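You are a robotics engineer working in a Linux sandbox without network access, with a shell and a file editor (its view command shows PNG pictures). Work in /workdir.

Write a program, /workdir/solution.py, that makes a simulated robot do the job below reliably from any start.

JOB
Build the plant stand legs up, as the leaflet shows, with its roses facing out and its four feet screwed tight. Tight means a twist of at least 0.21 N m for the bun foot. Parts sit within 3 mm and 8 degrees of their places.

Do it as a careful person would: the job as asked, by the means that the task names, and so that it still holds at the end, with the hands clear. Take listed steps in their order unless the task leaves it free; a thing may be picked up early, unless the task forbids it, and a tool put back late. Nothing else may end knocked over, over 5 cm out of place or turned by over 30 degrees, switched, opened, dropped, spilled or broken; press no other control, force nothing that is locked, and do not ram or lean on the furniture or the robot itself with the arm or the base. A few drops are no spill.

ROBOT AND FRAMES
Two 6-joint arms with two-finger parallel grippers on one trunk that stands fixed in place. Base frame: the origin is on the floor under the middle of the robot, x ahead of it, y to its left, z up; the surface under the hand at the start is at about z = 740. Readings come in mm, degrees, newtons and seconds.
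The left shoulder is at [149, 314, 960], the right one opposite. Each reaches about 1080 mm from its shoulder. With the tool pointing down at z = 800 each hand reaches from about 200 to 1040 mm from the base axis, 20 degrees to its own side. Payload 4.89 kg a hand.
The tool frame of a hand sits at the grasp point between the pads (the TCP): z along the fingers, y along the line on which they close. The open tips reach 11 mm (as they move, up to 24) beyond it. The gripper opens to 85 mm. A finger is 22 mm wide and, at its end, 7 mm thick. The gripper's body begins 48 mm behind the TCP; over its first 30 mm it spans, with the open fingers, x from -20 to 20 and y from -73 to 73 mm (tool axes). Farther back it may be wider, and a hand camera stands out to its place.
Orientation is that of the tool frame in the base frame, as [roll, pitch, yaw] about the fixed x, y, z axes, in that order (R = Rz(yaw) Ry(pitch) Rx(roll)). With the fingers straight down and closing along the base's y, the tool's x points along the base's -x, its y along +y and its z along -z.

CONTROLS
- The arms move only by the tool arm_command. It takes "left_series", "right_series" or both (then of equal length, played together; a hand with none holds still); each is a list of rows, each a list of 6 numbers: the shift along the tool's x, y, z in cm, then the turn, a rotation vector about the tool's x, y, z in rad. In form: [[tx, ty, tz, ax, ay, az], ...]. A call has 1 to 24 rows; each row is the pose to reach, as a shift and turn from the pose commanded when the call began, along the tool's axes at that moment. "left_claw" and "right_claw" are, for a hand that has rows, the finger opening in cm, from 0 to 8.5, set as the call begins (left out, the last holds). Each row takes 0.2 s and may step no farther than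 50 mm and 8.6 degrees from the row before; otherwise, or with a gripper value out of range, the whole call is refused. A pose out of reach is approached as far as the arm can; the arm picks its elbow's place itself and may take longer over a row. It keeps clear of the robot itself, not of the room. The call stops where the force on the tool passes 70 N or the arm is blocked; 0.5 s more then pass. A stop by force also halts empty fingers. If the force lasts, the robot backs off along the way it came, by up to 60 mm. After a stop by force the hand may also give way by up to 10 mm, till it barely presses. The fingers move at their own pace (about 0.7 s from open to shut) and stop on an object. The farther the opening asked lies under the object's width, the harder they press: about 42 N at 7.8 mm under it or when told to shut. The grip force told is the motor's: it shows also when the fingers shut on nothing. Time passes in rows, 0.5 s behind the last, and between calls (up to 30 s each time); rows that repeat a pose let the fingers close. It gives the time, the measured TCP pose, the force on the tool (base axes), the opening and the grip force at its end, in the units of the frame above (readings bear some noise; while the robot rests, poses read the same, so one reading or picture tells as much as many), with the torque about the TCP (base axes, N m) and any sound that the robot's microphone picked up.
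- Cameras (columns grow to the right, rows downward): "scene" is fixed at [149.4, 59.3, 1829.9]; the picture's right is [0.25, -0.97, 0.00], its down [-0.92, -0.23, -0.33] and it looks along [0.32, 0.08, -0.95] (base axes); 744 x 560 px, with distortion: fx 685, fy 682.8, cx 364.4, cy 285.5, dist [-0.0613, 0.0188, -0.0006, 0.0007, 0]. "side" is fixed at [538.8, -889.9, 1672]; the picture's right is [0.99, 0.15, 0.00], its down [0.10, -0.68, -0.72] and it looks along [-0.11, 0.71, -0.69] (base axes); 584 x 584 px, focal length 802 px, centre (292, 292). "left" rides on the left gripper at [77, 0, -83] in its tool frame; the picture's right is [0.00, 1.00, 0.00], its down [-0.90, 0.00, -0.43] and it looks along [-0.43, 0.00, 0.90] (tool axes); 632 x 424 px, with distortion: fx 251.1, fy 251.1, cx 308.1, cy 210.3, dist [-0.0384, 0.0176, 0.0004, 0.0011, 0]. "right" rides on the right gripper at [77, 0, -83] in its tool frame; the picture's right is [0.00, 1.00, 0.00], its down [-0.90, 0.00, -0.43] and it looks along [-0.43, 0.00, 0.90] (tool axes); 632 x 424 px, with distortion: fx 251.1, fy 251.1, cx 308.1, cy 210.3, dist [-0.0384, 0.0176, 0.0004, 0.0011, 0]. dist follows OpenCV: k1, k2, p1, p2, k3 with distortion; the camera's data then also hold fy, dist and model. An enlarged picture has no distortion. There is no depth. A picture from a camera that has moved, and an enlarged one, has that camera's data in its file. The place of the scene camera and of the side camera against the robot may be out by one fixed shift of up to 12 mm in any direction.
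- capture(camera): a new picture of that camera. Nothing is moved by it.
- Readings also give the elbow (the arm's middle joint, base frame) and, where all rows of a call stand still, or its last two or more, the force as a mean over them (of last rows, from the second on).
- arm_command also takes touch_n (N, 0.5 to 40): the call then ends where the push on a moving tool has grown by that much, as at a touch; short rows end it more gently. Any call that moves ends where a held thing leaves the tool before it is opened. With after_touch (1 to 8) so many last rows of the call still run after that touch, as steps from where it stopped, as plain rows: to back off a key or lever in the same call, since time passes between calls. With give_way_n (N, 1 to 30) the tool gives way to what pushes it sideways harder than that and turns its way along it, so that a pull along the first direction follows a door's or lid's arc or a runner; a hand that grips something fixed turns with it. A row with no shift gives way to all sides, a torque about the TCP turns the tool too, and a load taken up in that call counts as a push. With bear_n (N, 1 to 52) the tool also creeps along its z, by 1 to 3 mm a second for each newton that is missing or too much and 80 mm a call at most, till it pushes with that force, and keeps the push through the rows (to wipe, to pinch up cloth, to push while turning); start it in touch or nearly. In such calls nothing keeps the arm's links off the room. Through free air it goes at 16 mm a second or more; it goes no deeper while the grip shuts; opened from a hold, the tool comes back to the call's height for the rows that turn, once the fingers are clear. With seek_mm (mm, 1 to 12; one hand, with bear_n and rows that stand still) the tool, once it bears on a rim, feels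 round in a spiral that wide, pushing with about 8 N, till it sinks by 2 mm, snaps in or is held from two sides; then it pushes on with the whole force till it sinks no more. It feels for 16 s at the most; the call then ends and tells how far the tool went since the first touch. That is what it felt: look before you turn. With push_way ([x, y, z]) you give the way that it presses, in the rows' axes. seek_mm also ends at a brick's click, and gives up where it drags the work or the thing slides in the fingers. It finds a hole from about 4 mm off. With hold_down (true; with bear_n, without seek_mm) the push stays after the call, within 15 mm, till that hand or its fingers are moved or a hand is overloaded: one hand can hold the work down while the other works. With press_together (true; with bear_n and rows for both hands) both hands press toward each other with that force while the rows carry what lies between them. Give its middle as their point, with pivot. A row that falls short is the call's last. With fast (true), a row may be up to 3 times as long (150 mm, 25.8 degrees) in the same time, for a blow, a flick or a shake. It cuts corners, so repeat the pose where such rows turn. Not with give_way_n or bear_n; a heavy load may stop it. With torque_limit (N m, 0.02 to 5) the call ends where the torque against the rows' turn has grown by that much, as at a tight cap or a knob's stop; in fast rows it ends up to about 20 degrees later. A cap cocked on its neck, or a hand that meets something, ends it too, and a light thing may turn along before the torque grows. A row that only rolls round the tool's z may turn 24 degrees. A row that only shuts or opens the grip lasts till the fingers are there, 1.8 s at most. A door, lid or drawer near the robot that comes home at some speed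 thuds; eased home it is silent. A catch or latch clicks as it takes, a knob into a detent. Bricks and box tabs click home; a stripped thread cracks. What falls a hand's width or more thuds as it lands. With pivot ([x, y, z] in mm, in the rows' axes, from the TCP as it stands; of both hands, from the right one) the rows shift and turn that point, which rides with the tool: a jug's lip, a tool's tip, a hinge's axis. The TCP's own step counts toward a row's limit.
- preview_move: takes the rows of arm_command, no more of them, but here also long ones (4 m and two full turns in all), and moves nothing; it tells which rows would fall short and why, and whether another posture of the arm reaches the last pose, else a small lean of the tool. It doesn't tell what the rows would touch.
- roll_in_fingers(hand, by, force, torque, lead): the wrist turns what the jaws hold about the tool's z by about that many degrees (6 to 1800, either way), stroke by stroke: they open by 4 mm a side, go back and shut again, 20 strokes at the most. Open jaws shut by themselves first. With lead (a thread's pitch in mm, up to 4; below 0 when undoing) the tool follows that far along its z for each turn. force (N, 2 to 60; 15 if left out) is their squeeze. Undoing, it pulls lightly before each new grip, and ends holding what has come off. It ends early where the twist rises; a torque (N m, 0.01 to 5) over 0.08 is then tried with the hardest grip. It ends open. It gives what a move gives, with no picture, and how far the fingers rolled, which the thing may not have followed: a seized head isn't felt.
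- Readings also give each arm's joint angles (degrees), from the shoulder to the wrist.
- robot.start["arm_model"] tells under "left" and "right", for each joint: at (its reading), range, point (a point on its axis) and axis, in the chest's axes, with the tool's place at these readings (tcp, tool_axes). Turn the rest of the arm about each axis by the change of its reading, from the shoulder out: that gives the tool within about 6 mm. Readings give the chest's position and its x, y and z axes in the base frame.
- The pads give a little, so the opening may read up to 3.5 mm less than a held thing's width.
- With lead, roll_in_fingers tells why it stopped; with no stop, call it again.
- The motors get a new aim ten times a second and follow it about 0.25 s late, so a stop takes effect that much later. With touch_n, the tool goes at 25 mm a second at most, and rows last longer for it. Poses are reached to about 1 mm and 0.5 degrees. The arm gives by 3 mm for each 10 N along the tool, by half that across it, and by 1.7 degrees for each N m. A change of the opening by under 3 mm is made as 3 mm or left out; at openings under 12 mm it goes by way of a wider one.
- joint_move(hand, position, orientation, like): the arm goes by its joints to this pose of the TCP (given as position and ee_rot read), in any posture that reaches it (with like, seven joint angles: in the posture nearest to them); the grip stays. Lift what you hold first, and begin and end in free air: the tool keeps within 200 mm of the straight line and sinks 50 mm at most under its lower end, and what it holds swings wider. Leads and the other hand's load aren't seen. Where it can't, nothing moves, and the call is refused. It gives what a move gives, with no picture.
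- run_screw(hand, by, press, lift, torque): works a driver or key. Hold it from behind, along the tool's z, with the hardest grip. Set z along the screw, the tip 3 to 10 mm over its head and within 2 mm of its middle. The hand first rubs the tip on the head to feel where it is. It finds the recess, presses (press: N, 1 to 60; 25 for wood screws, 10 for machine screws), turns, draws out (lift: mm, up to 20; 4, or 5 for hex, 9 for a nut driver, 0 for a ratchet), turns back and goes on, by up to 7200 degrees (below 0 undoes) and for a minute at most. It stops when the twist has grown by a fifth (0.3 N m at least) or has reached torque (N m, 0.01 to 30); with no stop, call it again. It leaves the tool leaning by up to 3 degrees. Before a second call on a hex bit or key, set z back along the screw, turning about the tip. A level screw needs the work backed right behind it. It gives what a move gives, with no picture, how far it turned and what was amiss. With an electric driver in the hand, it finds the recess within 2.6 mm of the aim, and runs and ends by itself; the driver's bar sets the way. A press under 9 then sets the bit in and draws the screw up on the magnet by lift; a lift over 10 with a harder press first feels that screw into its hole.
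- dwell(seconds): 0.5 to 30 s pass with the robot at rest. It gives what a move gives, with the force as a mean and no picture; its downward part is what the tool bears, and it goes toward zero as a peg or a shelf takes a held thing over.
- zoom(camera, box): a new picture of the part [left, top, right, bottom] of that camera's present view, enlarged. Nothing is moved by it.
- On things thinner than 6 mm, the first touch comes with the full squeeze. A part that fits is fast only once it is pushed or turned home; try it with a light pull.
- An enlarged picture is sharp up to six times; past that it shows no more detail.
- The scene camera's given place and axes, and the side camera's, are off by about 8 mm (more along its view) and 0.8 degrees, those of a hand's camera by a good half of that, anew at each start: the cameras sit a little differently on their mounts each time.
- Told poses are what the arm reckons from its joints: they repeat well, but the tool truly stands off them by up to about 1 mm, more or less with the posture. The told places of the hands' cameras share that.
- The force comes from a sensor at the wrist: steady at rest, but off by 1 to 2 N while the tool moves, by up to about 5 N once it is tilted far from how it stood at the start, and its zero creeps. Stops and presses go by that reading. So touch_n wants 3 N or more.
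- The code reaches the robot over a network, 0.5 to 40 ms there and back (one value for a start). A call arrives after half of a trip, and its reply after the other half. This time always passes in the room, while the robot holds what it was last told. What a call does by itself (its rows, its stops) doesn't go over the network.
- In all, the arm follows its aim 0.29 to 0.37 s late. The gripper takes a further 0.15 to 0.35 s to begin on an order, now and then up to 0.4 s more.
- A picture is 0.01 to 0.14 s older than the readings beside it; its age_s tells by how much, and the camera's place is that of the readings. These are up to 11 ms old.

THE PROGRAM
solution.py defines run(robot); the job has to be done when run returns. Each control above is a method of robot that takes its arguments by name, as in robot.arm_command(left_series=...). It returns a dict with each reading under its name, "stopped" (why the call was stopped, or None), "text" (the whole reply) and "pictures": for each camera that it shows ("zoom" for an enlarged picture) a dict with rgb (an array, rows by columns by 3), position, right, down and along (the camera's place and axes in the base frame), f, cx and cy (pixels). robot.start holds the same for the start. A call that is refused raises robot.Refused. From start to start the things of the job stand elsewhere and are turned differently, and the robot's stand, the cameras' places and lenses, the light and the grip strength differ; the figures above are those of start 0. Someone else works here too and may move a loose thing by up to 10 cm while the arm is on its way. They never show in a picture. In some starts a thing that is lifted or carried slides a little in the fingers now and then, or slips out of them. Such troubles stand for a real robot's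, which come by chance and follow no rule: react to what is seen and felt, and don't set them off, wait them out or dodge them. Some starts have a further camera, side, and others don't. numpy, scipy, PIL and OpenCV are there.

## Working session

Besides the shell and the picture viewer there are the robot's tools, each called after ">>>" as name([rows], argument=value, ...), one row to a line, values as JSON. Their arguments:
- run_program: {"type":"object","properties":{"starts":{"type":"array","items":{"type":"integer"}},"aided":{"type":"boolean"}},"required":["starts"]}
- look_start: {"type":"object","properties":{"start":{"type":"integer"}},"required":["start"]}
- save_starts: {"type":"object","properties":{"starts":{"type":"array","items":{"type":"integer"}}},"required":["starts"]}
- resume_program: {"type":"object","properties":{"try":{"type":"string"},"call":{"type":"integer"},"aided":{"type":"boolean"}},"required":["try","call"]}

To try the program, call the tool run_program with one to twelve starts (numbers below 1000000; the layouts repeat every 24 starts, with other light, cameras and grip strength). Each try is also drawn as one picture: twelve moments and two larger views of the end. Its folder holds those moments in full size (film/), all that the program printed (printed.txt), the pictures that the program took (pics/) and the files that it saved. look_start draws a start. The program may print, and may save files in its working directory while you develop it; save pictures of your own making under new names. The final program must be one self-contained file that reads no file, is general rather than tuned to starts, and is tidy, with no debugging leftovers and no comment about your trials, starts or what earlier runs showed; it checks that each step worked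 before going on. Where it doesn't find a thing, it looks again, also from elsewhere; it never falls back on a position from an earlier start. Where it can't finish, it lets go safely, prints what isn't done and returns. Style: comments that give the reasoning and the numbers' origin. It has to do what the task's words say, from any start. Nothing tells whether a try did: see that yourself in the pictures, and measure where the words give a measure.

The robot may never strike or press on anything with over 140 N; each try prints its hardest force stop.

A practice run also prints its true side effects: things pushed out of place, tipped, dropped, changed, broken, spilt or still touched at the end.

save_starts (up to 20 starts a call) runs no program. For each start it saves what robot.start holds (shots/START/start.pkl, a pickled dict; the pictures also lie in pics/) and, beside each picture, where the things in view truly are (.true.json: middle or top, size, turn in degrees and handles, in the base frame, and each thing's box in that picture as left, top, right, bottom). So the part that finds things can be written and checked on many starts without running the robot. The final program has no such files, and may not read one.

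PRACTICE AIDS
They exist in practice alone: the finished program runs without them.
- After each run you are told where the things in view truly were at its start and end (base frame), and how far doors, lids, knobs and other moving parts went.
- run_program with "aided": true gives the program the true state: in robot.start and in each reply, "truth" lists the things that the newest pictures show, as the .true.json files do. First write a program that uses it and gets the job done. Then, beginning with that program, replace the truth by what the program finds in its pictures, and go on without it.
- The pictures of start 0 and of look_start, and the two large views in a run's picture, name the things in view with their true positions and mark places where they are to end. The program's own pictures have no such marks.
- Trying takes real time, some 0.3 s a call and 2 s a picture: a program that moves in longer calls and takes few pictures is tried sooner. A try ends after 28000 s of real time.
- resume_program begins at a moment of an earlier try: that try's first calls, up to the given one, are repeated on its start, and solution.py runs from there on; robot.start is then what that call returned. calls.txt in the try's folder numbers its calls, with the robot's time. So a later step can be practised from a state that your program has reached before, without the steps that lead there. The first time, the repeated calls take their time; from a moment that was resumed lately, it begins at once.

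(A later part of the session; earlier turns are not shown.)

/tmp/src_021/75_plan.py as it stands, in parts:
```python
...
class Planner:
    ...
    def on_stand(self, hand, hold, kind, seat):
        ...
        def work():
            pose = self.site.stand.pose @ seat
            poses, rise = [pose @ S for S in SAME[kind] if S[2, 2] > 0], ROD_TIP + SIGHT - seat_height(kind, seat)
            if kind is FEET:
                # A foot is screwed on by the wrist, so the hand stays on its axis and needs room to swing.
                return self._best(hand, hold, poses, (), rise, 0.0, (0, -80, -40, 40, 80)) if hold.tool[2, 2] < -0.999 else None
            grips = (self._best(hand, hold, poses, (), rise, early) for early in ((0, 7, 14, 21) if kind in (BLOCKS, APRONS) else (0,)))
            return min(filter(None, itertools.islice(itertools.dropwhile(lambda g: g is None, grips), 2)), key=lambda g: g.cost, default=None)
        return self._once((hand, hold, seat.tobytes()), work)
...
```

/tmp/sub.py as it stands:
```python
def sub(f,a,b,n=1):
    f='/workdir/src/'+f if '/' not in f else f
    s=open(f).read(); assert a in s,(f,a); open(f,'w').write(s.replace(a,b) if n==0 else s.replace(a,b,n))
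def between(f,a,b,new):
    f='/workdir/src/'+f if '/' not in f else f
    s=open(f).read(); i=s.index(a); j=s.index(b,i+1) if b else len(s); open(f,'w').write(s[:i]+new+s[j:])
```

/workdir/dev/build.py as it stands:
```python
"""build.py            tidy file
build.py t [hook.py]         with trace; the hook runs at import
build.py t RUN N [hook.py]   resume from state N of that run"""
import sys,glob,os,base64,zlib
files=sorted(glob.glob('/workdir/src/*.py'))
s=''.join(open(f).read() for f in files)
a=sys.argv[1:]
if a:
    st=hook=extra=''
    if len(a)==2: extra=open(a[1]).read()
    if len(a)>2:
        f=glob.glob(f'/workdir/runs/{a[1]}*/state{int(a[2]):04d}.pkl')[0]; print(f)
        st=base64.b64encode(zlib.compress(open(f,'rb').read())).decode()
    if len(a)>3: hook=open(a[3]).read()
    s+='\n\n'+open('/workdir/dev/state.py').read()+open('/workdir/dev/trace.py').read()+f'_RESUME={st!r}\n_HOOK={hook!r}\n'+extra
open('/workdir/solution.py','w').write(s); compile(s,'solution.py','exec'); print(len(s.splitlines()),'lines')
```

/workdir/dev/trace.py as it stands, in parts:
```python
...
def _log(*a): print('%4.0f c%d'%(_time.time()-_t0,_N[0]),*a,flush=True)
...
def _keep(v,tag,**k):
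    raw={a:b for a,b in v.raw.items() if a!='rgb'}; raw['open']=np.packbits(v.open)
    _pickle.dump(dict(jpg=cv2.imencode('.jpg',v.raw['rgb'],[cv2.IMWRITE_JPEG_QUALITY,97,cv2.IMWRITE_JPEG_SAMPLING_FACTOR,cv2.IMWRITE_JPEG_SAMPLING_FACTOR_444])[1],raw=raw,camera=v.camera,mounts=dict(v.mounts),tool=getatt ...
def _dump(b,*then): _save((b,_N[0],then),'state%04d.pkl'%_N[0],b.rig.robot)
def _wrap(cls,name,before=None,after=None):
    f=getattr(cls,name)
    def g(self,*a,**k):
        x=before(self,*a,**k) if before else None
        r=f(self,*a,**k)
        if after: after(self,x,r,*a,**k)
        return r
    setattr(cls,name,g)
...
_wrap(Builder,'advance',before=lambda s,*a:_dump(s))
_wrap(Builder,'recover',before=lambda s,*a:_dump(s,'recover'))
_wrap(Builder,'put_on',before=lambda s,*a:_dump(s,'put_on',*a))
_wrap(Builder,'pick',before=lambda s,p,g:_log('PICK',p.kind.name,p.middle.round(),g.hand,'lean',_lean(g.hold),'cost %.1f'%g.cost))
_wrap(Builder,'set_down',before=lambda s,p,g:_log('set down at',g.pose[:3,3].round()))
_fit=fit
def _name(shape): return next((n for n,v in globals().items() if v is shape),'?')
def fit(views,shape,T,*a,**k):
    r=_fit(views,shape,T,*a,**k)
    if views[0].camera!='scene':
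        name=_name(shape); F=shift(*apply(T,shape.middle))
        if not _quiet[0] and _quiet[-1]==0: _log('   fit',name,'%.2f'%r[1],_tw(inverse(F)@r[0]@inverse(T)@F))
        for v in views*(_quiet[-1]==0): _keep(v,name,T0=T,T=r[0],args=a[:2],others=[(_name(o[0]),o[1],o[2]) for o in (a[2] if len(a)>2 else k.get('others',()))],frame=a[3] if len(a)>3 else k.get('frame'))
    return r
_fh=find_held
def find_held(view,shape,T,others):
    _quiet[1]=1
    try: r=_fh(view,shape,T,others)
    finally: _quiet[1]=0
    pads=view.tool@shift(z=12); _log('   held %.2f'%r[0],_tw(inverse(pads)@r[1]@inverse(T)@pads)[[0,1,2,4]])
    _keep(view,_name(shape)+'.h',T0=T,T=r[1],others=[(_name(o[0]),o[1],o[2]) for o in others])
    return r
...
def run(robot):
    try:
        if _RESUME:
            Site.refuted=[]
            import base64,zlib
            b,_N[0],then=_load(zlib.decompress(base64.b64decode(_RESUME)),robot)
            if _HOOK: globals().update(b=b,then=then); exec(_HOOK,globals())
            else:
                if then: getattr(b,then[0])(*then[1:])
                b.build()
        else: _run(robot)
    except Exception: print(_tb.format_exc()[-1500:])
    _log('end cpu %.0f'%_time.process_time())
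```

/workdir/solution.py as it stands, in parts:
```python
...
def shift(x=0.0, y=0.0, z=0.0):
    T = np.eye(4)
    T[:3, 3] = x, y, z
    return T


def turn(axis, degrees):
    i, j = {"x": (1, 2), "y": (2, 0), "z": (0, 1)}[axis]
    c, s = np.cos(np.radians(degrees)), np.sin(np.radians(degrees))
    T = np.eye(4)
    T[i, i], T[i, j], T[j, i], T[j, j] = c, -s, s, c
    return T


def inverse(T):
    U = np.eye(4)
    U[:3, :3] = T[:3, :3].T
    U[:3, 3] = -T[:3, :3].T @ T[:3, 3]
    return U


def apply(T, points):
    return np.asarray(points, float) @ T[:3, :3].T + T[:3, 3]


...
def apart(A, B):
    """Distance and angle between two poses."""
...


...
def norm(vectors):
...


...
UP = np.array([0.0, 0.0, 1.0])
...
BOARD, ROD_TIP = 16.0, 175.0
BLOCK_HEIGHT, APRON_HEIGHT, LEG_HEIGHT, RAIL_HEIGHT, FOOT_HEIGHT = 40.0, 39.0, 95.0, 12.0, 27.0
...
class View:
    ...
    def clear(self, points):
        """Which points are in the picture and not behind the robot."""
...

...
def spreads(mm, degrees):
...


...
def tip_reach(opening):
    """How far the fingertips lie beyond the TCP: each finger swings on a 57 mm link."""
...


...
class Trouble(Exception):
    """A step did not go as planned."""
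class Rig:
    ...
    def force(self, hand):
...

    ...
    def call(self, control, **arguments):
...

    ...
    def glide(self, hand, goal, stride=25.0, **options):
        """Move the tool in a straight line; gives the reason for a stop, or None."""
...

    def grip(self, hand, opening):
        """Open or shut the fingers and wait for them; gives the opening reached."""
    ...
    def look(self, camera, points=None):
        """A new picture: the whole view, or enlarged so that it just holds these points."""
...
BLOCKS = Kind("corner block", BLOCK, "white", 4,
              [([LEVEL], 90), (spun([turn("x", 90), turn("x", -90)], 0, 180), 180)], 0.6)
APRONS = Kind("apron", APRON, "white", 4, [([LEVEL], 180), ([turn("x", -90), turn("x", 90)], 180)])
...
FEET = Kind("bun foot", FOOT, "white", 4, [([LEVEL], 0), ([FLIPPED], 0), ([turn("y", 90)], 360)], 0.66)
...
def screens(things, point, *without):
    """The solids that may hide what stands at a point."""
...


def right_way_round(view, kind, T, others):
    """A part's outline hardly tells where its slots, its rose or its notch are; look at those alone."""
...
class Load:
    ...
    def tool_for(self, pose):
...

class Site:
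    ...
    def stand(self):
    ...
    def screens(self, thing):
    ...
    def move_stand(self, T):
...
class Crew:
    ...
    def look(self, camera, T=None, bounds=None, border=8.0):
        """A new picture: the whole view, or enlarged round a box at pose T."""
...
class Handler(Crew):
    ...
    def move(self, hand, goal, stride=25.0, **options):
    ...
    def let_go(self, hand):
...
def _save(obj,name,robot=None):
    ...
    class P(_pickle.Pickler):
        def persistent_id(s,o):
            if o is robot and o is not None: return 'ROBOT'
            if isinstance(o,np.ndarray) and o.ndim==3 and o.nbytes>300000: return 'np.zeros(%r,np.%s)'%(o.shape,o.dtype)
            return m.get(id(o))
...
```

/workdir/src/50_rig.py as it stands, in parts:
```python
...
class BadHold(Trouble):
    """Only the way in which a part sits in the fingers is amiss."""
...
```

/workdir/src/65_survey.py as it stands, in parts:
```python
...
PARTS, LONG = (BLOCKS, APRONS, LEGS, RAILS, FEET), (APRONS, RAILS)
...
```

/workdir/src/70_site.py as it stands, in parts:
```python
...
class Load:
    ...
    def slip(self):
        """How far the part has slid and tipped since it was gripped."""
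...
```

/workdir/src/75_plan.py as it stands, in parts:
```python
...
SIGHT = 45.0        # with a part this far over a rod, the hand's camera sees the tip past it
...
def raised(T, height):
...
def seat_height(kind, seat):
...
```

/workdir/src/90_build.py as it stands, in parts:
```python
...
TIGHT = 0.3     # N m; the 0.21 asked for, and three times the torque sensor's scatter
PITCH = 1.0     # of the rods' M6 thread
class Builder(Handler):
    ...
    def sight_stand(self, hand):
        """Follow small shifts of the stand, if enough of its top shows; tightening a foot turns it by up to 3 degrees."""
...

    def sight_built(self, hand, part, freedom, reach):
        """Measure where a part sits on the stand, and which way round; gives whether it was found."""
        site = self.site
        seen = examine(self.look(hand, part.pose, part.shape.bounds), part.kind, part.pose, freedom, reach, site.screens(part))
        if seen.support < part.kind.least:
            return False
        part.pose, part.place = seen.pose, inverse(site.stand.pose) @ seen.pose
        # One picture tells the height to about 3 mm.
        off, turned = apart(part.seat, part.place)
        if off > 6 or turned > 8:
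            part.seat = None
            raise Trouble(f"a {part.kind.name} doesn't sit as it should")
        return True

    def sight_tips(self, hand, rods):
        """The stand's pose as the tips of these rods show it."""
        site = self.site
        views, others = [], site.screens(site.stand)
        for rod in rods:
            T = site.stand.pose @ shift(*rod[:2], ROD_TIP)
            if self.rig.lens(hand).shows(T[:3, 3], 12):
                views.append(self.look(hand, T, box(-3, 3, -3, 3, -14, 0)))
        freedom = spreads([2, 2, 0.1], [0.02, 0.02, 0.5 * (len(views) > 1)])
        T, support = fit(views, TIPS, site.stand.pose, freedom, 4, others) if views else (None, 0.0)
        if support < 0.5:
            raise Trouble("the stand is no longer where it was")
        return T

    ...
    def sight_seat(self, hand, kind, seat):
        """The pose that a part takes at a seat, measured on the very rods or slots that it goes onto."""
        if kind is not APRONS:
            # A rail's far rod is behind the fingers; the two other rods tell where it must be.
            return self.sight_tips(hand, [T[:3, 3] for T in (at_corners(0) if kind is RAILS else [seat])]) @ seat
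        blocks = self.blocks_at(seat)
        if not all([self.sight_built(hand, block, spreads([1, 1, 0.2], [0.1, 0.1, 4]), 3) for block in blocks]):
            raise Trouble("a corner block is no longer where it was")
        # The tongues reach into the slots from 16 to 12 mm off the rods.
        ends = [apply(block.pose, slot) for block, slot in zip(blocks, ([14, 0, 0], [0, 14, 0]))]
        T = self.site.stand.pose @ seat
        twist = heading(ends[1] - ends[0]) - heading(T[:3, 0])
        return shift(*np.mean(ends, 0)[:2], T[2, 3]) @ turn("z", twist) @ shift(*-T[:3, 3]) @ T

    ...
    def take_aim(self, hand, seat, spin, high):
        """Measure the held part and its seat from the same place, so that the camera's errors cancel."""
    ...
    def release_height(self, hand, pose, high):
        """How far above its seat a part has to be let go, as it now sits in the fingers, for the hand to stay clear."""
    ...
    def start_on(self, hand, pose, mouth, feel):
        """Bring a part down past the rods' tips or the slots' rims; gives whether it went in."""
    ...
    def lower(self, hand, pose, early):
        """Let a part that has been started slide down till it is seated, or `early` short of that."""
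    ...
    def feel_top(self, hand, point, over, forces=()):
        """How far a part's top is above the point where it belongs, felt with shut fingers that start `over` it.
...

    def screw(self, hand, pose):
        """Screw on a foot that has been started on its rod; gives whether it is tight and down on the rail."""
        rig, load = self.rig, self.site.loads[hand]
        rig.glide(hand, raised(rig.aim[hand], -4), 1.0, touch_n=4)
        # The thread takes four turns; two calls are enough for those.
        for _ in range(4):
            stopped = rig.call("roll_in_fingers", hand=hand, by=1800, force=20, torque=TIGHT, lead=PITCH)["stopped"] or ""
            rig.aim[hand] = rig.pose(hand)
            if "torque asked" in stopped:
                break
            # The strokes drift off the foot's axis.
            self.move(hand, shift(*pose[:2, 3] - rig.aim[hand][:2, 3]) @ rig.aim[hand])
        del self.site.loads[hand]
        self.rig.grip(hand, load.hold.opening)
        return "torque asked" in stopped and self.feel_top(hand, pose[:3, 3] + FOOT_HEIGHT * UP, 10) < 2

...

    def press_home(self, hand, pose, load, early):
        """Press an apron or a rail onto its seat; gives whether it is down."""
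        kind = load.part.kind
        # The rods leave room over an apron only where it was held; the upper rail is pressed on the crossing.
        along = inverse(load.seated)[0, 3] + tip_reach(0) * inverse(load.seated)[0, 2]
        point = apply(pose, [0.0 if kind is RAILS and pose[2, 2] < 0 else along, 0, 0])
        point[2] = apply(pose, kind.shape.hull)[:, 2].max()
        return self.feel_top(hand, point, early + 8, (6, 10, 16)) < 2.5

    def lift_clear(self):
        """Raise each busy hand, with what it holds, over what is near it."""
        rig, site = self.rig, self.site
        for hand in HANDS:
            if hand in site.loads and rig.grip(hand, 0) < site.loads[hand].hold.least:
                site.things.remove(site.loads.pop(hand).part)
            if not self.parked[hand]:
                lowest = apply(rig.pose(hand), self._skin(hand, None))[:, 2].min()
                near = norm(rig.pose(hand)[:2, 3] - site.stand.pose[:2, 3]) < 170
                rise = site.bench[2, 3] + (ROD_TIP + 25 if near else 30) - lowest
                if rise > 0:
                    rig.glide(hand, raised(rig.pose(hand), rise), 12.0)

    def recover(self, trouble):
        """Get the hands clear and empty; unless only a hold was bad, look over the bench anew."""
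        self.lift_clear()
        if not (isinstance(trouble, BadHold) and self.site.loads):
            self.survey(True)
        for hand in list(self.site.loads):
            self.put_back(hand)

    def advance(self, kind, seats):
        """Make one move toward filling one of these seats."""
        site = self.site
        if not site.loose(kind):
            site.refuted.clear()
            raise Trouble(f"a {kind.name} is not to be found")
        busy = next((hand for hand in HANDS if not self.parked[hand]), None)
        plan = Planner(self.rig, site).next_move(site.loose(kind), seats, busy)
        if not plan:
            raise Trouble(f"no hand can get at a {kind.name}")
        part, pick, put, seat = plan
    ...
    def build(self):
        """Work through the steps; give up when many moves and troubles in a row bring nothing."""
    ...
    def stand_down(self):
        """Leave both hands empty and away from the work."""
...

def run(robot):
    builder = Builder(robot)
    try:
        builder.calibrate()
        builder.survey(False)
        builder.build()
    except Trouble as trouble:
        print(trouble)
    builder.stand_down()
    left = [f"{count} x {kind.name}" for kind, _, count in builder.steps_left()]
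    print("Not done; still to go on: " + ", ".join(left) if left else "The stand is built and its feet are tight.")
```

```bash
cd /workdir; cat > /tmp/e.py <<'EOF'
import sys; sys.path.insert(0,'/tmp')
from sub import *
between('90_build.py','    def sight_built','    def sight_tips','''    def sight_built(self, hand, part, fresh=False):
        """Measure where a part sits on the stand, and if it is fresh there, which way round; gives whether it was found."""
        site, kind = self.site, part.kind
        view, others = self.look(hand, part.pose, part.shape.bounds), site.screens(part)
        freedom, reach = spreads([1, 1, 4 if fresh else 0.2], [0.1, 0.1, 4]), 10 if fresh else 3
        # A block is free to spin on its rod.
        for spin in range(0, 90, 10) if kind is BLOCKS else [0]:
            T, support = fit([view], part.shape, part.pose @ turn("z", spin), freedom, reach, others)
            if support > kind.least + 0.2 * (spin > 0):
                break
        else:
            return False
        part.pose = right_way_round(view, kind, T, others) if fresh or spin else T
        part.place = inverse(site.stand.pose) @ part.pose
        # One picture tells the height to about 3 mm.
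        off, turned = apart(part.seat, part.place)
        if off > 7 or turned > 8:
            part.seat = None
            raise Trouble(f"a {kind.name} doesn't sit as it should")
        return True

''')
sub('90_build.py','self.sight_built(hand, block, spreads([1, 1, 0.2], [0.1, 0.1, 4]), 3)','self.sight_built(hand, block)')
between('90_build.py','    def screw','    def lift_clear','''    def press_home(self, hand, pose, load, early):
        """Press an apron or a rail onto its seat; gives whether it is down."""
        kind = load.part.kind
        # The rods leave room over an apron only where it was held; the upper rail is pressed on the crossing.
        along = apply(inverse(load.seated), [0, 0, tip_reach(0)])[0]
        point = apply(pose, [0.0 if pose[2, 2] < 0 else along, 0, 0])
        point[2] = apply(pose, kind.shape.hull)[:, 2].max()
        return self.feel_top(hand, point, early + 8, (6, 10, 16)) < 2.5

    def roll(self, hand, pose, way):
        """Turn a foot on (way 1) or off (-1) till it stops or comes free; gives the reason for the stop."""
        rig = self.rig
        # The thread takes four turns, and a call makes about three.
        for _ in range(4):
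            stopped = rig.call("roll_in_fingers", hand=hand, by=1800 * way, force=20, lead=PITCH * way,
                               torque=TIGHT if way > 0 else 3 * TIGHT)["stopped"]
            rig.aim[hand] = rig.pose(hand)
            if stopped:
                return stopped
            # The strokes drift off the foot's axis.
            self.move(hand, shift(*pose[:2, 3] - rig.aim[hand][:2, 3]) @ rig.aim[hand])
        return ""

    def screw(self, hand, pose):
        """Screw on a foot that has been started on its rod; if it doesn't end tight and down on the rail, take it off again."""
        rig, load = self.rig, self.site.loads[hand]
        rig.glide(hand, raised(rig.aim[hand], -4), 1.0, touch_n=4)
        del self.site.loads[hand]
        tight, tool = "torque asked" in self.roll(hand, pose, 1), rig.aim[hand]
        proud = self.feel_top(hand, pose[:3, 3] + FOOT_HEIGHT * UP, 20)
        if not tight or proud > 2:
            rig.grip(hand, load.hold.opening)
            self.move(hand, shift(*load.tool_for(raised(pose, proud))[:3, 3] - tool[:3, 3]) @ tool, 5.0)
            self.roll(hand, pose, -1)
            self.site.loads[hand] = load
            raise BadHold("a bun foot doesn't screw down")

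    def put_on(self, grip, seat):
        """Thread the held part onto its rods, or into its slots, and make sure that it is down on its seat."""
        rig, site, hand = self.rig, self.site, grip.hand
        load, part = site.loads[hand], site.loads[hand].part
        kind, spin, down = part.kind, inverse(site.stand.pose @ seat) @ grip.pose, True
        high = ROD_TIP + SIGHT - seat_height(kind, seat)
        mouth = BLOCK_HEIGHT if kind is APRONS else high - SIGHT
        for attempt in range(3):
            pose = self.take_aim(hand, seat, spin, high)
            early = self.release_height(hand, site.stand.pose @ seat @ spin, high)
            if self.start_on(hand, pose, mouth, attempt > 0):
                break
            self.move(hand, raised(rig.aim[hand], pose[2, 3] + high - (rig.pose(hand) @ load.seated)[2, 3]), 18.0)
        else:
            raise BadHold(f"the {kind.name} doesn't go on")
        if kind is FEET:
            self.screw(hand, pose)
        else:
            self.lower(hand, pose, early)
            self.let_go(hand)
            # The rods keep the hand off blocks and legs, which have nothing to catch on.
            down = kind not in LONG or self.press_home(hand, pose, load, early)
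        part.seat = part.place = seat
        site.move_stand(site.stand.pose)
        self.move(hand, raised(rig.aim[hand], max(load.tool_for(pose)[2, 3] + high - 30 - rig.aim[hand][2, 3], 20)), 18.0)
        self.sight_stand(hand)
        if kind is not FEET:
            self.sight_built(hand, part, fresh=True)
        if not down:
            part.seat = None
            raise Trouble(f"the {kind.name} isn't down on its seat")

''')
sub('75_plan.py','''        return min(filter''','''        return min(filter''') if False else None
s=open('/workdir/dev/trace.py').read()
s=s.replace("_wrap(Builder,'recover',before=lambda s,*a:_dump(s,'recover'))","_wrap(Builder,'recover',before=lambda s,*a:_dump(s,'recover',*a))")
s=s.replace("before=lambda s,p,g:_log('set down at',g.pose[:3,3].round()))","before=lambda s,g:_log('set down at',g.pose[:3,3].round()))\n"+'''_wrap(Builder,'way_down',after=lambda s,x,r,g:len(r)>1 and _log('NOTE arc of',len(r)))
_wrap(Builder,'feel_top',after=lambda s,x,r,*a:_log('   proud %.1f'%r))
_wrap(Rig,'bear_down',before=lambda s,h,*a,**k:s.pose(h)[2,3],after=lambda s,x,r,h,f,*a,**k:_log('NOTE bear',f,k,'sank %.1f'%(x-s.pose(h)[2,3]),s.force(h)))
_TQ=[]
_wrap(Rig,'torque',after=lambda s,x,r,h:_TQ.append(r@s.pose(h)[:3,:3]))
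def _so(s,x,r,h,pose,mouth,feel):
    l=s.site.loads[h]; _log('   mouth',r,'%.1f'%((s.rig.pose(h)@l.seated)[2,3]-pose[2,3]-mouth),s.rig.force(h),100*(_TQ[1]-_TQ[0]) if len(_TQ)==2 else ''); _TQ.clear()
_wrap(Builder,'start_on',after=_so)
_wrap(Builder,'lower',after=lambda s,x,r,h,pose,e:_log('   down',e,'%.1f'%((s.rig.pose(h)@s.site.loads[h].seated)[2,3]-pose[2,3]-e),s.rig.force(h)))
_TR=[None]
def _true(p):
    c=[t for t in _TR[0] or () if p.kind.name.split()[-1] in t['name']]
    return min(c,key=lambda t:norm(t['centre']-p.middle),default=None)
def _sh(s,x,r,h,closely=False):
    l=s.site.loads[h]; p=l.part; tool=s.rig.pose(h); t=_true(p); tl=lambda T:round(np.degrees(np.arccos(min(abs(T[2,2]),1))),1)
    mid=lambda T:apply(T,p.shape.middle*[1,1,1])
    _log('   sight',r,'C'*closely,'slip %.1f %.1f'%l.slip(),*(['| true-taken',apply(inverse(tool),t['centre'])-mid(l.taken),'true-est',apply(inverse(tool),t['centre'])-mid(l.seated),'tilt true',t['tilt'],'est',tl(tool@l.seated),'taken',tl(tool@l.taken)] if t else []))
_wrap(Builder,'sight_held',after=_sh)
class _Proxy:
    def __init__(s,r): s.r=r
    def __getattr__(s,n):
        f=getattr(s.r,n)
        if n not in ('zoom','capture'): return f
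        def g(**k): r=f(**k); _TR[0]=r.get('truth'); _TR[0]=_TR[0].get('things') if isinstance(_TR[0],dict) else _TR[0]; return r
        return g''')
s=s.replace("def find_held(view,shape,T,others):","def find_held(view,shape,T,others,*a):").replace("_fh(view,shape,T,others)","_fh(view,shape,T,others,*a)").replace("pads=view.tool@shift(z=12)","pads=view.tool@PADS")
s=s.replace("_keep(view,_name(shape)+'.h',","_keep(view,_name(shape)+'.h',truth=_TR[0],")
s=s.replace("def run(robot):\n    try:","def run(robot):\n    robot=_Proxy(robot)\n    try:").replace("                b.build()","                b.build(); b.stand_down()")
s=s.replace("if o is robot","if o is robot")
open('/workdir/dev/trace.py','w').write(s)
EOF
python3 /tmp/e.py; python3 dev/build.py; python3 -m pyflakes solution.py 2>&1 | head; python3 dev/build.py t; cd /tmp && python3 -c "
exec(open('/workdir/solution.py').read())"; cd /workdir; OMP_NUM_THREADS=1 timeout 560 python3 dev/dry.py 11 13 15 0 7 23 17 14
```

```text
2483 lines
python3.13: No module named pyflakes
2620 lines
11  *Ar0(0,4) T=13
13  *Lr-20(1,1) 11s T*Fr34(0,1) 5s T=24
15  T*Bl-9(0,0) 18s *Br20(1,1) T=32
0  Bl30(1,5e14) T=10
7  T*Lr38(0,1) 8s *Br-20(4,1) T=16
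23  Bl20(1,3e7) 22s *Ll-27(1,1) 4s FAIL bun foot [ 466. -169.] T=53
17  Bl30(2,5e14) T*Bl29(0,1) 10s T=19
14  *Bl20(1,1) T=10
```

>>> run_program(starts=[26,43,35,37,39,31,41,24,32,42,30,45], aided=true)

```text
start 26: the program ran to its end; ended at 1333 s after 829 calls; force stops 0; side effects: none; picture: runs/023_start26/film.png
truly, at the start (base frame, mm): 
truly, at the end (base frame, mm): stand top middle [696.0, -443.0, 828.0], turned -138.0 degrees; corner block middle [798.0, -449.0, 776.0], turned 132.0 degrees; rose apron middle [752.0, -395.0, 776.0], turned 132.0 degrees; turned leg middle [690.0, -545.0, 843.0], turned -63.0 degrees; corner block middle [702.0, -341.0, 776.0], turned -138.0 degrees; rose apron middle [641.0, -490.0, 776.0], turned -48.0 degrees; turned leg middle [702.0, -342.0, 843.0], turned 42.0 degrees; corner block middle [691.0, -545.0, 776.0], turned 41.0 degrees; rose apron middle [647.0, -386.0, 776.0], turned -139.0 degrees; turned leg middle [798.0, -449.0, 843.0], turned -106.0 degrees; corner block middle [594.0, -436.0, 776.0], turned -48.0 degrees; rose apron middle [746.0, -499.0, 776.0], turned 42.0 degrees; turned leg middle [594.0, -437.0, 843.0], turned -24.0 degrees; cross rail middle [696.0, -443.0, 897.0], turned -3.0 degrees; cross rail middle [696.0, -443.0, 897.0], turned 87.0 degrees; bun foot middle [594.0, -437.0, 916.0], turned 73.0 degrees

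start 43: the program ran to its end; ended at 1525 s after 766 calls; force stops 0; side effects: none; picture: runs/023_start43/film.png
truly, at the start (base frame, mm): stand top middle [714.0, 195.0, 828.0], turned -84.0 degrees; corner block middle [761.0, 556.0, 760.0], turned 148.0 degrees; rose apron middle [554.0, -29.0, 766.0], turned -90.0 degrees; turned leg middle [571.0, 406.0, 787.0], turned 67.0 degrees; corner block middle [629.0, 391.0, 760.0], turned -154.0 degrees; rose apron middle [801.0, -257.0, 760.0], turned 21.0 degrees; turned leg middle [818.0, 357.0, 796.0], turned -89.0 degrees; corner block middle [927.0, 388.0, 760.0], turned -158.0 degrees; rose apron middle [694.0, -28.0, 766.0], turned -90.0 degrees; turned leg middle [785.0, 400.0, 796.0], turned 2.0 degrees; corner block middle [899.0, 446.0, 760.0], turned -69.0 degrees; rose apron middle [556.0, 108.0, 760.0], turned -100.0 degrees; turned leg middle [558.0, 296.0, 787.0], turned 1.0 degrees; cross rail middle [690.0, -118.0, 746.0], turned 1.0 degrees; cross rail middle [660.0, -177.0, 746.0], turned -4.0 degrees; bun foot middle [666.0, 509.0, 753.0], turned -94.0 degrees
truly, at the end (base frame, mm): stand top middle [710.0, 195.0, 828.0], turned -85.0 degrees; corner block middle [775.0, 272.0, 776.0], turned -174.0 degrees; rose apron middle [718.0, 121.0, 776.0], turned 5.0 degrees; turned leg middle [632.0, 260.0, 843.0], turned 55.0 degrees; corner block middle [632.0, 260.0, 776.0], turned -86.0 degrees; rose apron middle [784.0, 200.0, 776.0], turned 95.0 degrees; turned leg middle [788.0, 129.0, 843.0], turned -114.0 degrees; corner block middle [789.0, 129.0, 776.0], turned 95.0 degrees; rose apron middle [636.0, 188.0, 776.0], turned -85.0 degrees; turned leg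 middle [645.0, 117.0, 843.0], turned -29.0 degrees; corner block middle [644.0, 116.0, 776.0], turned 5.0 degrees; rose apron middle [703.0, 267.0, 776.0], turned -175.0 degrees; turned leg middle [776.0, 272.0, 843.0], turned 7.0 degrees; cross rail middle [711.0, 195.0, 897.0], turned -40.0 degrees; cross rail middle [711.0, 195.0, 897.0], turned 50.0 degrees; bun foot middle [776.0, 273.0, 916.0], turned 161.0 degrees

start 35: the program ran to its end; ended at 6 s after 3 calls; force stops 0; side effects: none; picture: runs/023_start35/film.png
truly, at the start (base frame, mm): stand top middle [733.0, 226.0, 828.0], turned -92.0 degrees; corner block middle [532.0, 414.0, 760.0], turned 129.0 degrees; rose apron middle [551.0, 153.0, 760.0], turned 62.0 degrees; turned leg middle [735.0, 554.0, 787.0], turned 7.0 degrees; corner block middle [587.0, 274.0, 760.0], turned -101.0 degrees; rose apron middle [782.0, -218.0, 760.0], turned 68.0 degrees; turned leg middle [815.0, 562.0, 787.0], turned 55.0 degrees; corner block middle [579.0, 332.0, 760.0], turned -162.0 degrees; rose apron middle [754.0, 27.0, 766.0], turned -92.0 degrees; turned leg middle [689.0, 438.0, 787.0], turned -62.0 degrees; corner block middle [588.0, 411.0, 760.0], turned 167.0 degrees; rose apron middle [824.0, 24.0, 766.0], turned -92.0 degrees; turned leg middle [659.0, 367.0, 787.0], turned -115.0 degrees; cross rail middle [685.0, -79.0, 746.0], turned 2.0 degrees; cross rail middle [712.0, -126.0, 746.0], turned 0.0 degrees; bun foot middle [562.0, 514.0, 753.0], turned 134.0 degrees
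truly, at the end (base frame, mm): stand top middle [733.0, 226.0, 828.0], turned -92.0 degrees; corner block middle [532.0, 414.0, 760.0], turned 129.0 degrees; rose apron middle [551.0, 153.0, 760.0], turned 62.0 degrees; turned leg middle [735.0, 554.0, 787.0], turned 7.0 degrees; corner block middle [587.0, 274.0, 760.0], turned -101.0 degrees; rose apron middle [782.0, -218.0, 760.0], turned 68.0 degrees; turned leg middle [815.0, 562.0, 787.0], turned 55.0 degrees; corner block middle [579.0, 332.0, 760.0], turned -162.0 degrees; rose apron middle [754.0, 27.0, 766.0], turned -92.0 degrees; turned leg middle [689.0, 438.0, 787.0], turned -62.0 degrees; corner block middle [588.0, 411.0, 760.0], turned 167.0 degrees; rose apron middle [824.0, 24.0, 766.0], turned -92.0 degrees; turned leg middle [659.0, 367.0, 787.0], turned -115.0 degrees; cross rail middle [685.0, -79.0, 746.0], turned 2.0 degrees; cross rail middle [712.0, -126.0, 746.0], turned 0.0 degrees; bun foot middle [562.0, 514.0, 753.0], turned 134.0 degrees

start 37: the program ran to its end; ended at 1600 s after 822 calls; force stops 0; side effects: none; picture: runs/023_start37/film.png
truly, at the start (base frame, mm): stand top middle [728.0, -469.0, 828.0], turned -140.0 degrees; corner block middle [747.0, -165.0, 760.0], turned 47.0 degrees; rose apron middle [485.0, -502.0, 766.0], turned -133.0 degrees; turned leg middle [1034.0, -322.0, 787.0], turned 57.0 degrees; corner block middle [825.0, -196.0, 760.0], turned -148.0 degrees; rose apron middle [537.0, -549.0, 766.0], turned -133.0 degrees; turned leg middle [670.0, -287.0, 787.0], turned -150.0 degrees; corner block middle [898.0, -202.0, 760.0], turned 34.0 degrees; rose apron middle [589.0, -597.0, 766.0], turned -133.0 degrees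; turned leg middle [862.0, -399.0, 796.0], turned 72.0 degrees; corner block middle [540.0, -366.0, 760.0], turned 142.0 degrees; rose apron middle [640.0, -644.0, 766.0], turned -133.0 degrees; turned leg middle [775.0, -301.0, 787.0], turned -77.0 degrees; cross rail middle [498.0, -667.0, 746.0], turned 142.0 degrees; cross rail middle [404.0, -722.0, 746.0], turned -34.0 degrees; bun foot middle [849.0, -295.0, 753.0], turned -129.0 degrees
truly, at the end (base frame, mm): stand top middle [728.0, -476.0, 828.0], turned -143.0 degrees; corner block middle [626.0, -461.0, 776.0], turned -54.0 degrees; rose apron middle [787.0, -432.0, 776.0], turned 126.0 degrees; turned leg middle [742.0, -375.0, 843.0], turned 56.0 degrees; corner block middle [743.0, -374.0, 776.0], turned -144.0 degrees; rose apron middle [683.0, -416.0, 776.0], turned -143.0 degrees; turned leg middle [627.0, -461.0, 843.0], turned -172.0 degrees; corner block middle [713.0, -576.0, 776.0], turned 37.0 degrees; rose apron middle [668.0, -519.0, 776.0], turned -53.0 degrees; turned leg middle [828.0, -491.0, 843.0], turned 64.0 degrees; corner block middle [828.0, -491.0, 776.0], turned 125.0 degrees; rose apron middle [771.0, -535.0, 776.0], turned 37.0 degrees; turned leg middle [713.0, -577.0, 843.0], turned -103.0 degrees; cross rail middle [727.0, -476.0, 897.0], turned 172.0 degrees; cross rail middle [727.0, -476.0, 897.0], turned -98.0 degrees; bun foot middle [713.0, -577.0, 916.0], turned -171.0 degrees

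start 39: the program ran to its end; ended at 1228 s after 699 calls; force stops 0; side effects: stand top on the floor; stand block on the floor; stand block on the floor; stand block on the floor; stand block on the floor; picture: runs/023_start39/film.png
truly, at the start (base frame, mm): stand top middle [737.0, 198.0, 828.0], turned -96.0 degrees; corner block middle [648.0, 422.0, 760.0], turned -92.0 degrees; rose apron middle [704.0, -285.0, 760.0], turned -7.0 degrees; turned leg middle [666.0, 500.0, 787.0], turned 30.0 degrees; corner block middle [562.0, 229.0, 760.0], turned -120.0 degrees; rose apron middle [686.0, -4.0, 766.0], turned -93.0 degrees; turned leg middle [540.0, 388.0, 787.0], turned -149.0 degrees; corner block middle [588.0, 173.0, 760.0], turned 84.0 degrees; rose apron middle [756.0, -8.0, 766.0], turned -93.0 degrees; turned leg middle [750.0, 517.0, 787.0], turned -88.0 degrees; corner block middle [940.0, 448.0, 760.0], turned -54.0 degrees; rose apron middle [826.0, -12.0, 766.0], turned -93.0 degrees; turned leg middle [587.0, 311.0, 787.0], turned -149.0 degrees; cross rail middle [770.0, -129.0, 746.0], turned -176.0 degrees; cross rail middle [790.0, -183.0, 746.0], turned 5.0 degrees; bun foot middle [648.0, 345.0, 753.0], turned 119.0 degrees
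truly, at the end (base frame, mm): stand top middle [915.0, 425.0, 88.0], turned -79.0 degrees; corner block middle [353.0, 106.0, 16.0], turned -80.0 degrees; rose apron middle [704.0, -285.0, 760.0], turned -7.0 degrees; turned leg middle [666.0, 500.0, 787.0], turned 30.0 degrees; corner block middle [-190.0, 314.0, 16.0], turned -30.0 degrees; rose apron middle [686.0, -4.0, 766.0], turned -93.0 degrees; turned leg middle [540.0, 388.0, 787.0], turned -149.0 degrees; corner block middle [319.0, 374.0, 20.0], turned 100.0 degrees; rose apron middle [756.0, -8.0, 766.0], turned -93.0 degrees; turned leg middle [750.0, 517.0, 787.0], turned -88.0 degrees; corner block middle [469.0, 130.0, 16.0], turned -163.0 degrees; rose apron middle [826.0, -12.0, 766.0], turned -93.0 degrees; turned leg middle [587.0, 311.0, 787.0], turned -149.0 degrees; cross rail middle [770.0, -129.0, 746.0], turned -176.0 degrees; cross rail middle [790.0, -183.0, 746.0], turned 5.0 degrees; bun foot middle [648.0, 345.0, 753.0], turned 119.0 degrees

start 31: the program ran to its end; ended at 1565 s after 750 calls; force stops 0; side effects: none; picture: runs/023_start31/film.png
truly, at the start (base frame, mm): stand top middle [743.0, -389.0, 828.0], turned -56.0 degrees; corner block middle [868.0, -36.0, 760.0], turned 58.0 degrees; rose apron middle [478.0, -409.0, 766.0], turned -133.0 degrees; turned leg middle [689.0, -114.0, 787.0], turned 20.0 degrees; corner block middle [634.0, -168.0, 760.0], turned 40.0 degrees; rose apron middle [471.0, -340.0, 760.0], turned -131.0 degrees; turned leg middle [916.0, -120.0, 787.0], turned 28.0 degrees; corner block middle [859.0, -187.0, 760.0], turned 83.0 degrees; rose apron middle [581.0, -504.0, 766.0], turned -133.0 degrees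; turned leg middle [1107.0, -293.0, 787.0], turned 63.0 degrees; corner block middle [704.0, -180.0, 760.0], turned -61.0 degrees; rose apron middle [596.0, -301.0, 760.0], turned -123.0 degrees; turned leg middle [1043.0, -234.0, 787.0], turned 136.0 degrees; cross rail middle [484.0, -551.0, 746.0], turned -45.0 degrees; cross rail middle [397.0, -617.0, 746.0], turned -16.0 degrees; bun foot middle [955.0, -187.0, 753.0], turned 27.0 degrees
truly, at the end (base frame, mm): stand top middle [746.0, -377.0, 828.0], turned -52.0 degrees; corner block middle [847.0, -390.0, 776.0], turned 128.0 degrees; rose apron middle [804.0, -332.0, 776.0], turned 128.0 degrees; turned leg middle [644.0, -365.0, 843.0], turned 1.0 degrees; corner block middle [644.0, -365.0, 776.0], turned -52.0 degrees; rose apron middle [699.0, -319.0, 776.0], turned -142.0 degrees; turned leg middle [847.0, -390.0, 843.0], turned 21.0 degrees; corner block middle [758.0, -276.0, 776.0], turned -142.0 degrees; rose apron middle [687.0, -422.0, 776.0], turned -52.0 degrees; turned leg middle [758.0, -277.0, 843.0], turned 61.0 degrees; corner block middle [733.0, -479.0, 776.0], turned 38.0 degrees; rose apron middle [791.0, -436.0, 776.0], turned 38.0 degrees; turned leg middle [733.0, -478.0, 843.0], turned 124.0 degrees; cross rail middle [746.0, -377.0, 897.0], turned -7.0 degrees; cross rail middle [745.0, -377.0, 897.0], turned -97.0 degrees; bun foot middle [758.0, -276.0, 916.0], turned -13.0 degrees

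start 41: the program ran to its end; ended at 1623 s after 792 calls; force stops 0; side effects: none; picture: runs/023_start41/film.png
truly, at the start (base frame, mm): stand top middle [767.0, 180.0, 828.0], turned -88.0 degrees; corner block middle [923.0, 521.0, 760.0], turned 32.0 degrees; rose apron middle [558.0, 104.0, 760.0], turned 127.0 degrees; turned leg middle [803.0, 354.0, 796.0], turned 33.0 degrees; corner block middle [556.0, 420.0, 760.0], turned 174.0 degrees; rose apron middle [808.0, -287.0, 760.0], turned 33.0 degrees; turned leg middle [636.0, 386.0, 787.0], turned 90.0 degrees; corner block middle [601.0, 319.0, 760.0], turned -60.0 degrees; rose apron middle [765.0, -21.0, 766.0], turned -88.0 degrees; turned leg middle [600.0, 484.0, 787.0], turned -154.0 degrees; corner block middle [834.0, 529.0, 760.0], turned -107.0 degrees; rose apron middle [835.0, -18.0, 766.0], turned -88.0 degrees; turned leg middle [627.0, 257.0, 787.0], turned 166.0 degrees; cross rail middle [748.0, -124.0, 746.0], turned 7.0 degrees; cross rail middle [766.0, -190.0, 746.0], turned -3.0 degrees; bun foot middle [686.0, 327.0, 753.0], turned 177.0 degrees
truly, at the end (base frame, mm): stand top middle [763.0, 178.0, 828.0], turned -89.0 degrees; corner block middle [835.0, 252.0, 776.0], turned -179.0 degrees; rose apron middle [763.0, 252.0, 776.0], turned -179.0 degrees; turned leg middle [837.0, 107.0, 843.0], turned 15.0 degrees; corner block middle [692.0, 105.0, 776.0], turned 0.0 degrees; rose apron middle [690.0, 178.0, 776.0], turned -90.0 degrees; turned leg middle [834.0, 251.0, 843.0], turned 84.0 degrees; corner block middle [837.0, 107.0, 776.0], turned 93.0 degrees; rose apron middle [766.0, 104.0, 776.0], turned 1.0 degrees; turned leg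 middle [690.0, 250.0, 843.0], turned 143.0 degrees; corner block middle [691.0, 250.0, 776.0], turned -90.0 degrees; rose apron middle [838.0, 180.0, 776.0], turned 90.0 degrees; turned leg middle [693.0, 106.0, 843.0], turned 154.0 degrees; cross rail middle [764.0, 178.0, 897.0], turned -44.0 degrees; cross rail middle [764.0, 179.0, 897.0], turned 46.0 degrees; bun foot middle [692.0, 105.0, 916.0], turned 162.0 degrees

start 24: the program ran to its end; ended at 1278 s after 916 calls; force stops 0; side effects: none; picture: runs/023_start24/film.png
truly, at the start (base frame, mm): stand top middle [419.0, 171.0, 828.0], turned 179.0 degrees; corner block middle [246.0, 26.0, 760.0], turned 122.0 degrees; rose apron middle [249.0, 155.0, 760.0], turned 134.0 degrees; turned leg middle [266.0, 370.0, 787.0], turned -106.0 degrees; corner block middle [322.0, 337.0, 760.0], turned 6.0 degrees; rose apron middle [375.0, -10.0, 766.0], turned -90.0 degrees; turned leg middle [465.0, 321.0, 796.0], turned 174.0 degrees; corner block middle [468.0, 532.0, 760.0], turned -56.0 degrees; rose apron middle [445.0, -10.0, 766.0], turned -90.0 degrees; turned leg middle [380.0, 487.0, 787.0], turned -72.0 degrees; corner block middle [265.0, 511.0, 760.0], turned -80.0 degrees; rose apron middle [511.0, -271.0, 760.0], turned 161.0 degrees; turned leg middle [592.0, 550.0, 787.0], turned -171.0 degrees; cross rail middle [504.0, -123.0, 746.0], turned 173.0 degrees; cross rail middle [398.0, -185.0, 746.0], turned -6.0 degrees; bun foot middle [314.0, 427.0, 753.0], turned -82.0 degrees
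truly, at the end (base frame, mm): stand top middle [420.0, 171.0, 828.0], turned 179.0 degrees; corner block middle [494.0, 240.0, 776.0], turned -177.0 degrees; rose apron middle [494.0, 168.0, 776.0], turned 88.0 degrees; turned leg middle [346.0, 100.0, 843.0], turned -119.0 degrees; corner block middle [346.0, 100.0, 776.0], turned -4.0 degrees; rose apron middle [418.0, 96.0, 776.0], turned -1.0 degrees; turned leg middle [350.0, 245.0, 843.0], turned 179.0 degrees; corner block middle [349.0, 245.0, 776.0], turned -91.0 degrees; rose apron middle [346.0, 172.0, 776.0], turned -91.0 degrees; turned leg middle [284.0, 335.0, 787.0], turned -66.0 degrees; corner block middle [490.0, 96.0, 776.0], turned 89.0 degrees; rose apron middle [423.0, 244.0, 776.0], turned 178.0 degrees; turned leg middle [592.0, 550.0, 787.0], turned -171.0 degrees; cross rail middle [504.0, -123.0, 746.0], turned 173.0 degrees; cross rail middle [398.0, -185.0, 746.0], turned -6.0 degrees; bun foot middle [314.0, 427.0, 753.0], turned -82.0 degrees

start 32: the program ran to its end; ended at 6 s after 3 calls; force stops 0; side effects: none; picture: runs/023_start32/film.png
truly, at the start (base frame, mm): stand top middle [692.0, 179.0, 828.0], turned 174.0 degrees; corner block middle [537.0, 276.0, 760.0], turned 137.0 degrees; rose apron middle [559.0, -55.0, 760.0], turned 91.0 degrees; turned leg middle [602.0, 421.0, 787.0], turned 16.0 degrees; corner block middle [864.0, 512.0, 760.0], turned 15.0 degrees; rose apron middle [675.0, -10.0, 766.0], turned -90.0 degrees; turned leg middle [676.0, 375.0, 787.0], turned -136.0 degrees; corner block middle [545.0, 147.0, 760.0], turned 7.0 degrees; rose apron middle [745.0, -10.0, 766.0], turned -90.0 degrees; turned leg middle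 [621.0, 531.0, 787.0], turned 116.0 degrees; corner block middle [656.0, 440.0, 760.0], turned -3.0 degrees; rose apron middle [923.0, -67.0, 760.0], turned 172.0 degrees; turned leg middle [919.0, 491.0, 787.0], turned -102.0 degrees; cross rail middle [738.0, -124.0, 746.0], turned -8.0 degrees; cross rail middle [783.0, -211.0, 746.0], turned 19.0 degrees; bun foot middle [567.0, 340.0, 753.0], turned -40.0 degrees
truly, at the end (base frame, mm): stand top middle [692.0, 179.0, 828.0], turned 174.0 degrees; corner block middle [537.0, 276.0, 760.0], turned 137.0 degrees; rose apron middle [559.0, -55.0, 760.0], turned 91.0 degrees; turned leg middle [602.0, 421.0, 787.0], turned 16.0 degrees; corner block middle [864.0, 512.0, 760.0], turned 15.0 degrees; rose apron middle [675.0, -10.0, 766.0], turned -90.0 degrees; turned leg middle [676.0, 375.0, 787.0], turned -136.0 degrees; corner block middle [545.0, 147.0, 760.0], turned 7.0 degrees; rose apron middle [745.0, -10.0, 766.0], turned -90.0 degrees; turned leg middle [621.0, 531.0, 787.0], turned 116.0 degrees; corner block middle [656.0, 440.0, 760.0], turned -3.0 degrees; rose apron middle [923.0, -67.0, 760.0], turned 172.0 degrees; turned leg middle [919.0, 491.0, 787.0], turned -102.0 degrees; cross rail middle [738.0, -124.0, 746.0], turned -8.0 degrees; cross rail middle [783.0, -211.0, 746.0], turned 19.0 degrees; bun foot middle [567.0, 340.0, 753.0], turned -40.0 degrees

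start 42: the program ran to its end; ended at 691 s after 481 calls; force stops 0; side effects: none; picture: runs/023_start42/film.png
truly, at the start (base frame, mm): stand top middle [706.0, 188.0, 828.0], turned -86.0 degrees; corner block middle [528.0, 111.0, 760.0], turned -54.0 degrees; rose apron middle [555.0, -1.0, 766.0], turned -98.0 degrees; turned leg middle [546.0, 455.0, 787.0], turned 45.0 degrees; corner block middle [609.0, 533.0, 760.0], turned -166.0 degrees; rose apron middle [625.0, -10.0, 766.0], turned -98.0 degrees; turned leg middle [721.0, 521.0, 754.0], turned 175.0 degrees; corner block middle [540.0, 287.0, 760.0], turned -127.0 degrees; rose apron middle [694.0, -20.0, 766.0], turned -98.0 degrees; turned leg middle [517.0, 217.0, 787.0], turned -177.0 degrees; corner block middle [557.0, 375.0, 760.0], turned 69.0 degrees; rose apron middle [764.0, -29.0, 766.0], turned -98.0 degrees; turned leg middle [753.0, 375.0, 796.0], turned 21.0 degrees; cross rail middle [665.0, -133.0, 746.0], turned 4.0 degrees; cross rail middle [674.0, -208.0, 746.0], turned -9.0 degrees; bun foot middle [628.0, 391.0, 753.0], turned 106.0 degrees
truly, at the end (base frame, mm): stand top middle [757.0, -38.0, 843.0], turned -177.0 degrees; corner block middle [683.0, 30.0, 790.0], turned -79.0 degrees; rose apron middle [511.0, -5.0, 766.0], turned -102.0 degrees; turned leg middle [610.0, 492.0, 755.0], turned 130.0 degrees; corner block middle [609.0, 533.0, 760.0], turned -166.0 degrees; rose apron middle [573.0, -46.0, 766.0], turned -101.0 degrees; turned leg middle [721.0, 521.0, 754.0], turned 175.0 degrees; corner block middle [833.0, -106.0, 792.0], turned 94.0 degrees; rose apron middle [646.0, -97.0, 764.0], turned -79.0 degrees; turned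 leg middle [517.0, 217.0, 787.0], turned -177.0 degrees; corner block middle [531.0, 127.0, 760.0], turned -144.0 degrees; rose apron middle [793.0, -42.0, 748.0], turned -94.0 degrees; turned leg middle [741.0, 438.0, 763.0], turned 148.0 degrees; cross rail middle [663.0, -167.0, 746.0], turned -9.0 degrees; cross rail middle [674.0, -208.0, 746.0], turned -9.0 degrees; bun foot middle [628.0, 391.0, 753.0], turned 106.0 degrees

start 30: the program ran to its end; ended at 1607 s after 815 calls; force stops 0; side effects: none; picture: runs/023_start30/film.png
truly, at the start (base frame, mm): stand top middle [727.0, 359.0, 828.0], turned -87.0 degrees; corner block middle [684.0, 586.0, 760.0], turned -163.0 degrees; rose apron middle [547.0, 264.0, 760.0], turned 63.0 degrees; turned leg middle [846.0, 508.0, 796.0], turned -142.0 degrees; corner block middle [542.0, 547.0, 760.0], turned 175.0 degrees; rose apron middle [693.0, 131.0, 766.0], turned -88.0 degrees; turned leg middle [768.0, 675.0, 754.0], turned 171.0 degrees; corner block middle [568.0, 380.0, 760.0], turned 34.0 degrees; rose apron middle [763.0, 134.0, 766.0], turned -88.0 degrees; turned leg middle [703.0, 710.0, 787.0], turned -40.0 degrees; corner block middle [963.0, 615.0, 760.0], turned -67.0 degrees; rose apron middle [833.0, 137.0, 766.0], turned -88.0 degrees; turned leg middle [598.0, 541.0, 787.0], turned 48.0 degrees; cross rail middle [743.0, 22.0, 746.0], turned -5.0 degrees; cross rail middle [721.0, -75.0, 746.0], turned 20.0 degrees; bun foot middle [868.0, 690.0, 753.0], turned -119.0 degrees
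truly, at the end (base frame, mm): stand top middle [731.0, 367.0, 828.0], turned -94.0 degrees; corner block middle [799.0, 291.0, 776.0], turned 86.0 degrees; rose apron middle [727.0, 294.0, 776.0], turned -3.0 degrees; turned leg middle [808.0, 435.0, 843.0], turned -157.0 degrees; corner block middle [655.0, 299.0, 776.0], turned -4.0 degrees; rose apron middle [805.0, 362.0, 776.0], turned 86.0 degrees; turned leg middle [664.0, 444.0, 843.0], turned 12.0 degrees; corner block middle [808.0, 435.0, 776.0], turned 177.0 degrees; rose apron middle [658.0, 373.0, 776.0], turned -93.0 degrees; turned leg middle [799.0, 291.0, 843.0], turned -134.0 degrees; corner block middle [663.0, 444.0, 776.0], turned -94.0 degrees; rose apron middle [735.0, 442.0, 776.0], turned 176.0 degrees; turned leg middle [655.0, 300.0, 843.0], turned 21.0 degrees; cross rail middle [732.0, 368.0, 897.0], turned 41.0 degrees; cross rail middle [731.0, 368.0, 897.0], turned -49.0 degrees; bun foot middle [664.0, 444.0, 916.0], turned 168.0 degrees

start 45: the program ran to its end; ended at 1670 s after 792 calls; force stops 0; side effects: none; picture: runs/023_start45/film.png
truly, at the start (base frame, mm): stand top middle [472.0, 240.0, 828.0], turned -90.0 degrees; corner block middle [391.0, 446.0, 760.0], turned -16.0 degrees; rose apron middle [305.0, 23.0, 760.0], turned 82.0 degrees; turned leg middle [604.0, 197.0, 787.0], turned -161.0 degrees; corner block middle [339.0, 272.0, 760.0], turned -177.0 degrees; rose apron middle [450.0, 22.0, 766.0], turned -81.0 degrees; turned leg middle [351.0, 381.0, 787.0], turned 117.0 degrees; corner block middle [286.0, 126.0, 760.0], turned -64.0 degrees; rose apron middle [520.0, 33.0, 766.0], turned -81.0 degrees; turned leg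 middle [299.0, 600.0, 787.0], turned 112.0 degrees; corner block middle [324.0, 526.0, 760.0], turned -124.0 degrees; rose apron middle [589.0, 44.0, 766.0], turned -81.0 degrees; turned leg middle [282.0, 243.0, 787.0], turned 153.0 degrees; cross rail middle [391.0, -76.0, 746.0], turned -2.0 degrees; cross rail middle [402.0, -158.0, 746.0], turned 5.0 degrees; bun foot middle [483.0, 566.0, 753.0], turned 83.0 degrees
truly, at the end (base frame, mm): stand top middle [468.0, 249.0, 828.0], turned -86.0 degrees; corner block middle [391.0, 316.0, 776.0], turned -86.0 degrees; rose apron middle [473.0, 174.0, 776.0], turned 4.0 degrees; turned leg middle [392.0, 315.0, 843.0], turned -140.0 degrees; corner block middle [544.0, 182.0, 776.0], turned 101.0 degrees; rose apron middle [395.0, 245.0, 776.0], turned -85.0 degrees; turned leg middle [401.0, 172.0, 843.0], turned 109.0 degrees; corner block middle [401.0, 172.0, 776.0], turned -1.0 degrees; rose apron middle [462.0, 322.0, 776.0], turned -176.0 degrees; turned leg middle [534.0, 325.0, 843.0], turned 116.0 degrees; corner block middle [534.0, 325.0, 776.0], turned -179.0 degrees; rose apron middle [540.0, 254.0, 776.0], turned 94.0 degrees; turned leg middle [545.0, 183.0, 843.0], turned 139.0 degrees; cross rail middle [468.0, 250.0, 897.0], turned 49.0 degrees; cross rail middle [468.0, 249.0, 897.0], turned 139.0 degrees; bun foot middle [401.0, 172.0, 916.0], turned 163.0 degrees
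```

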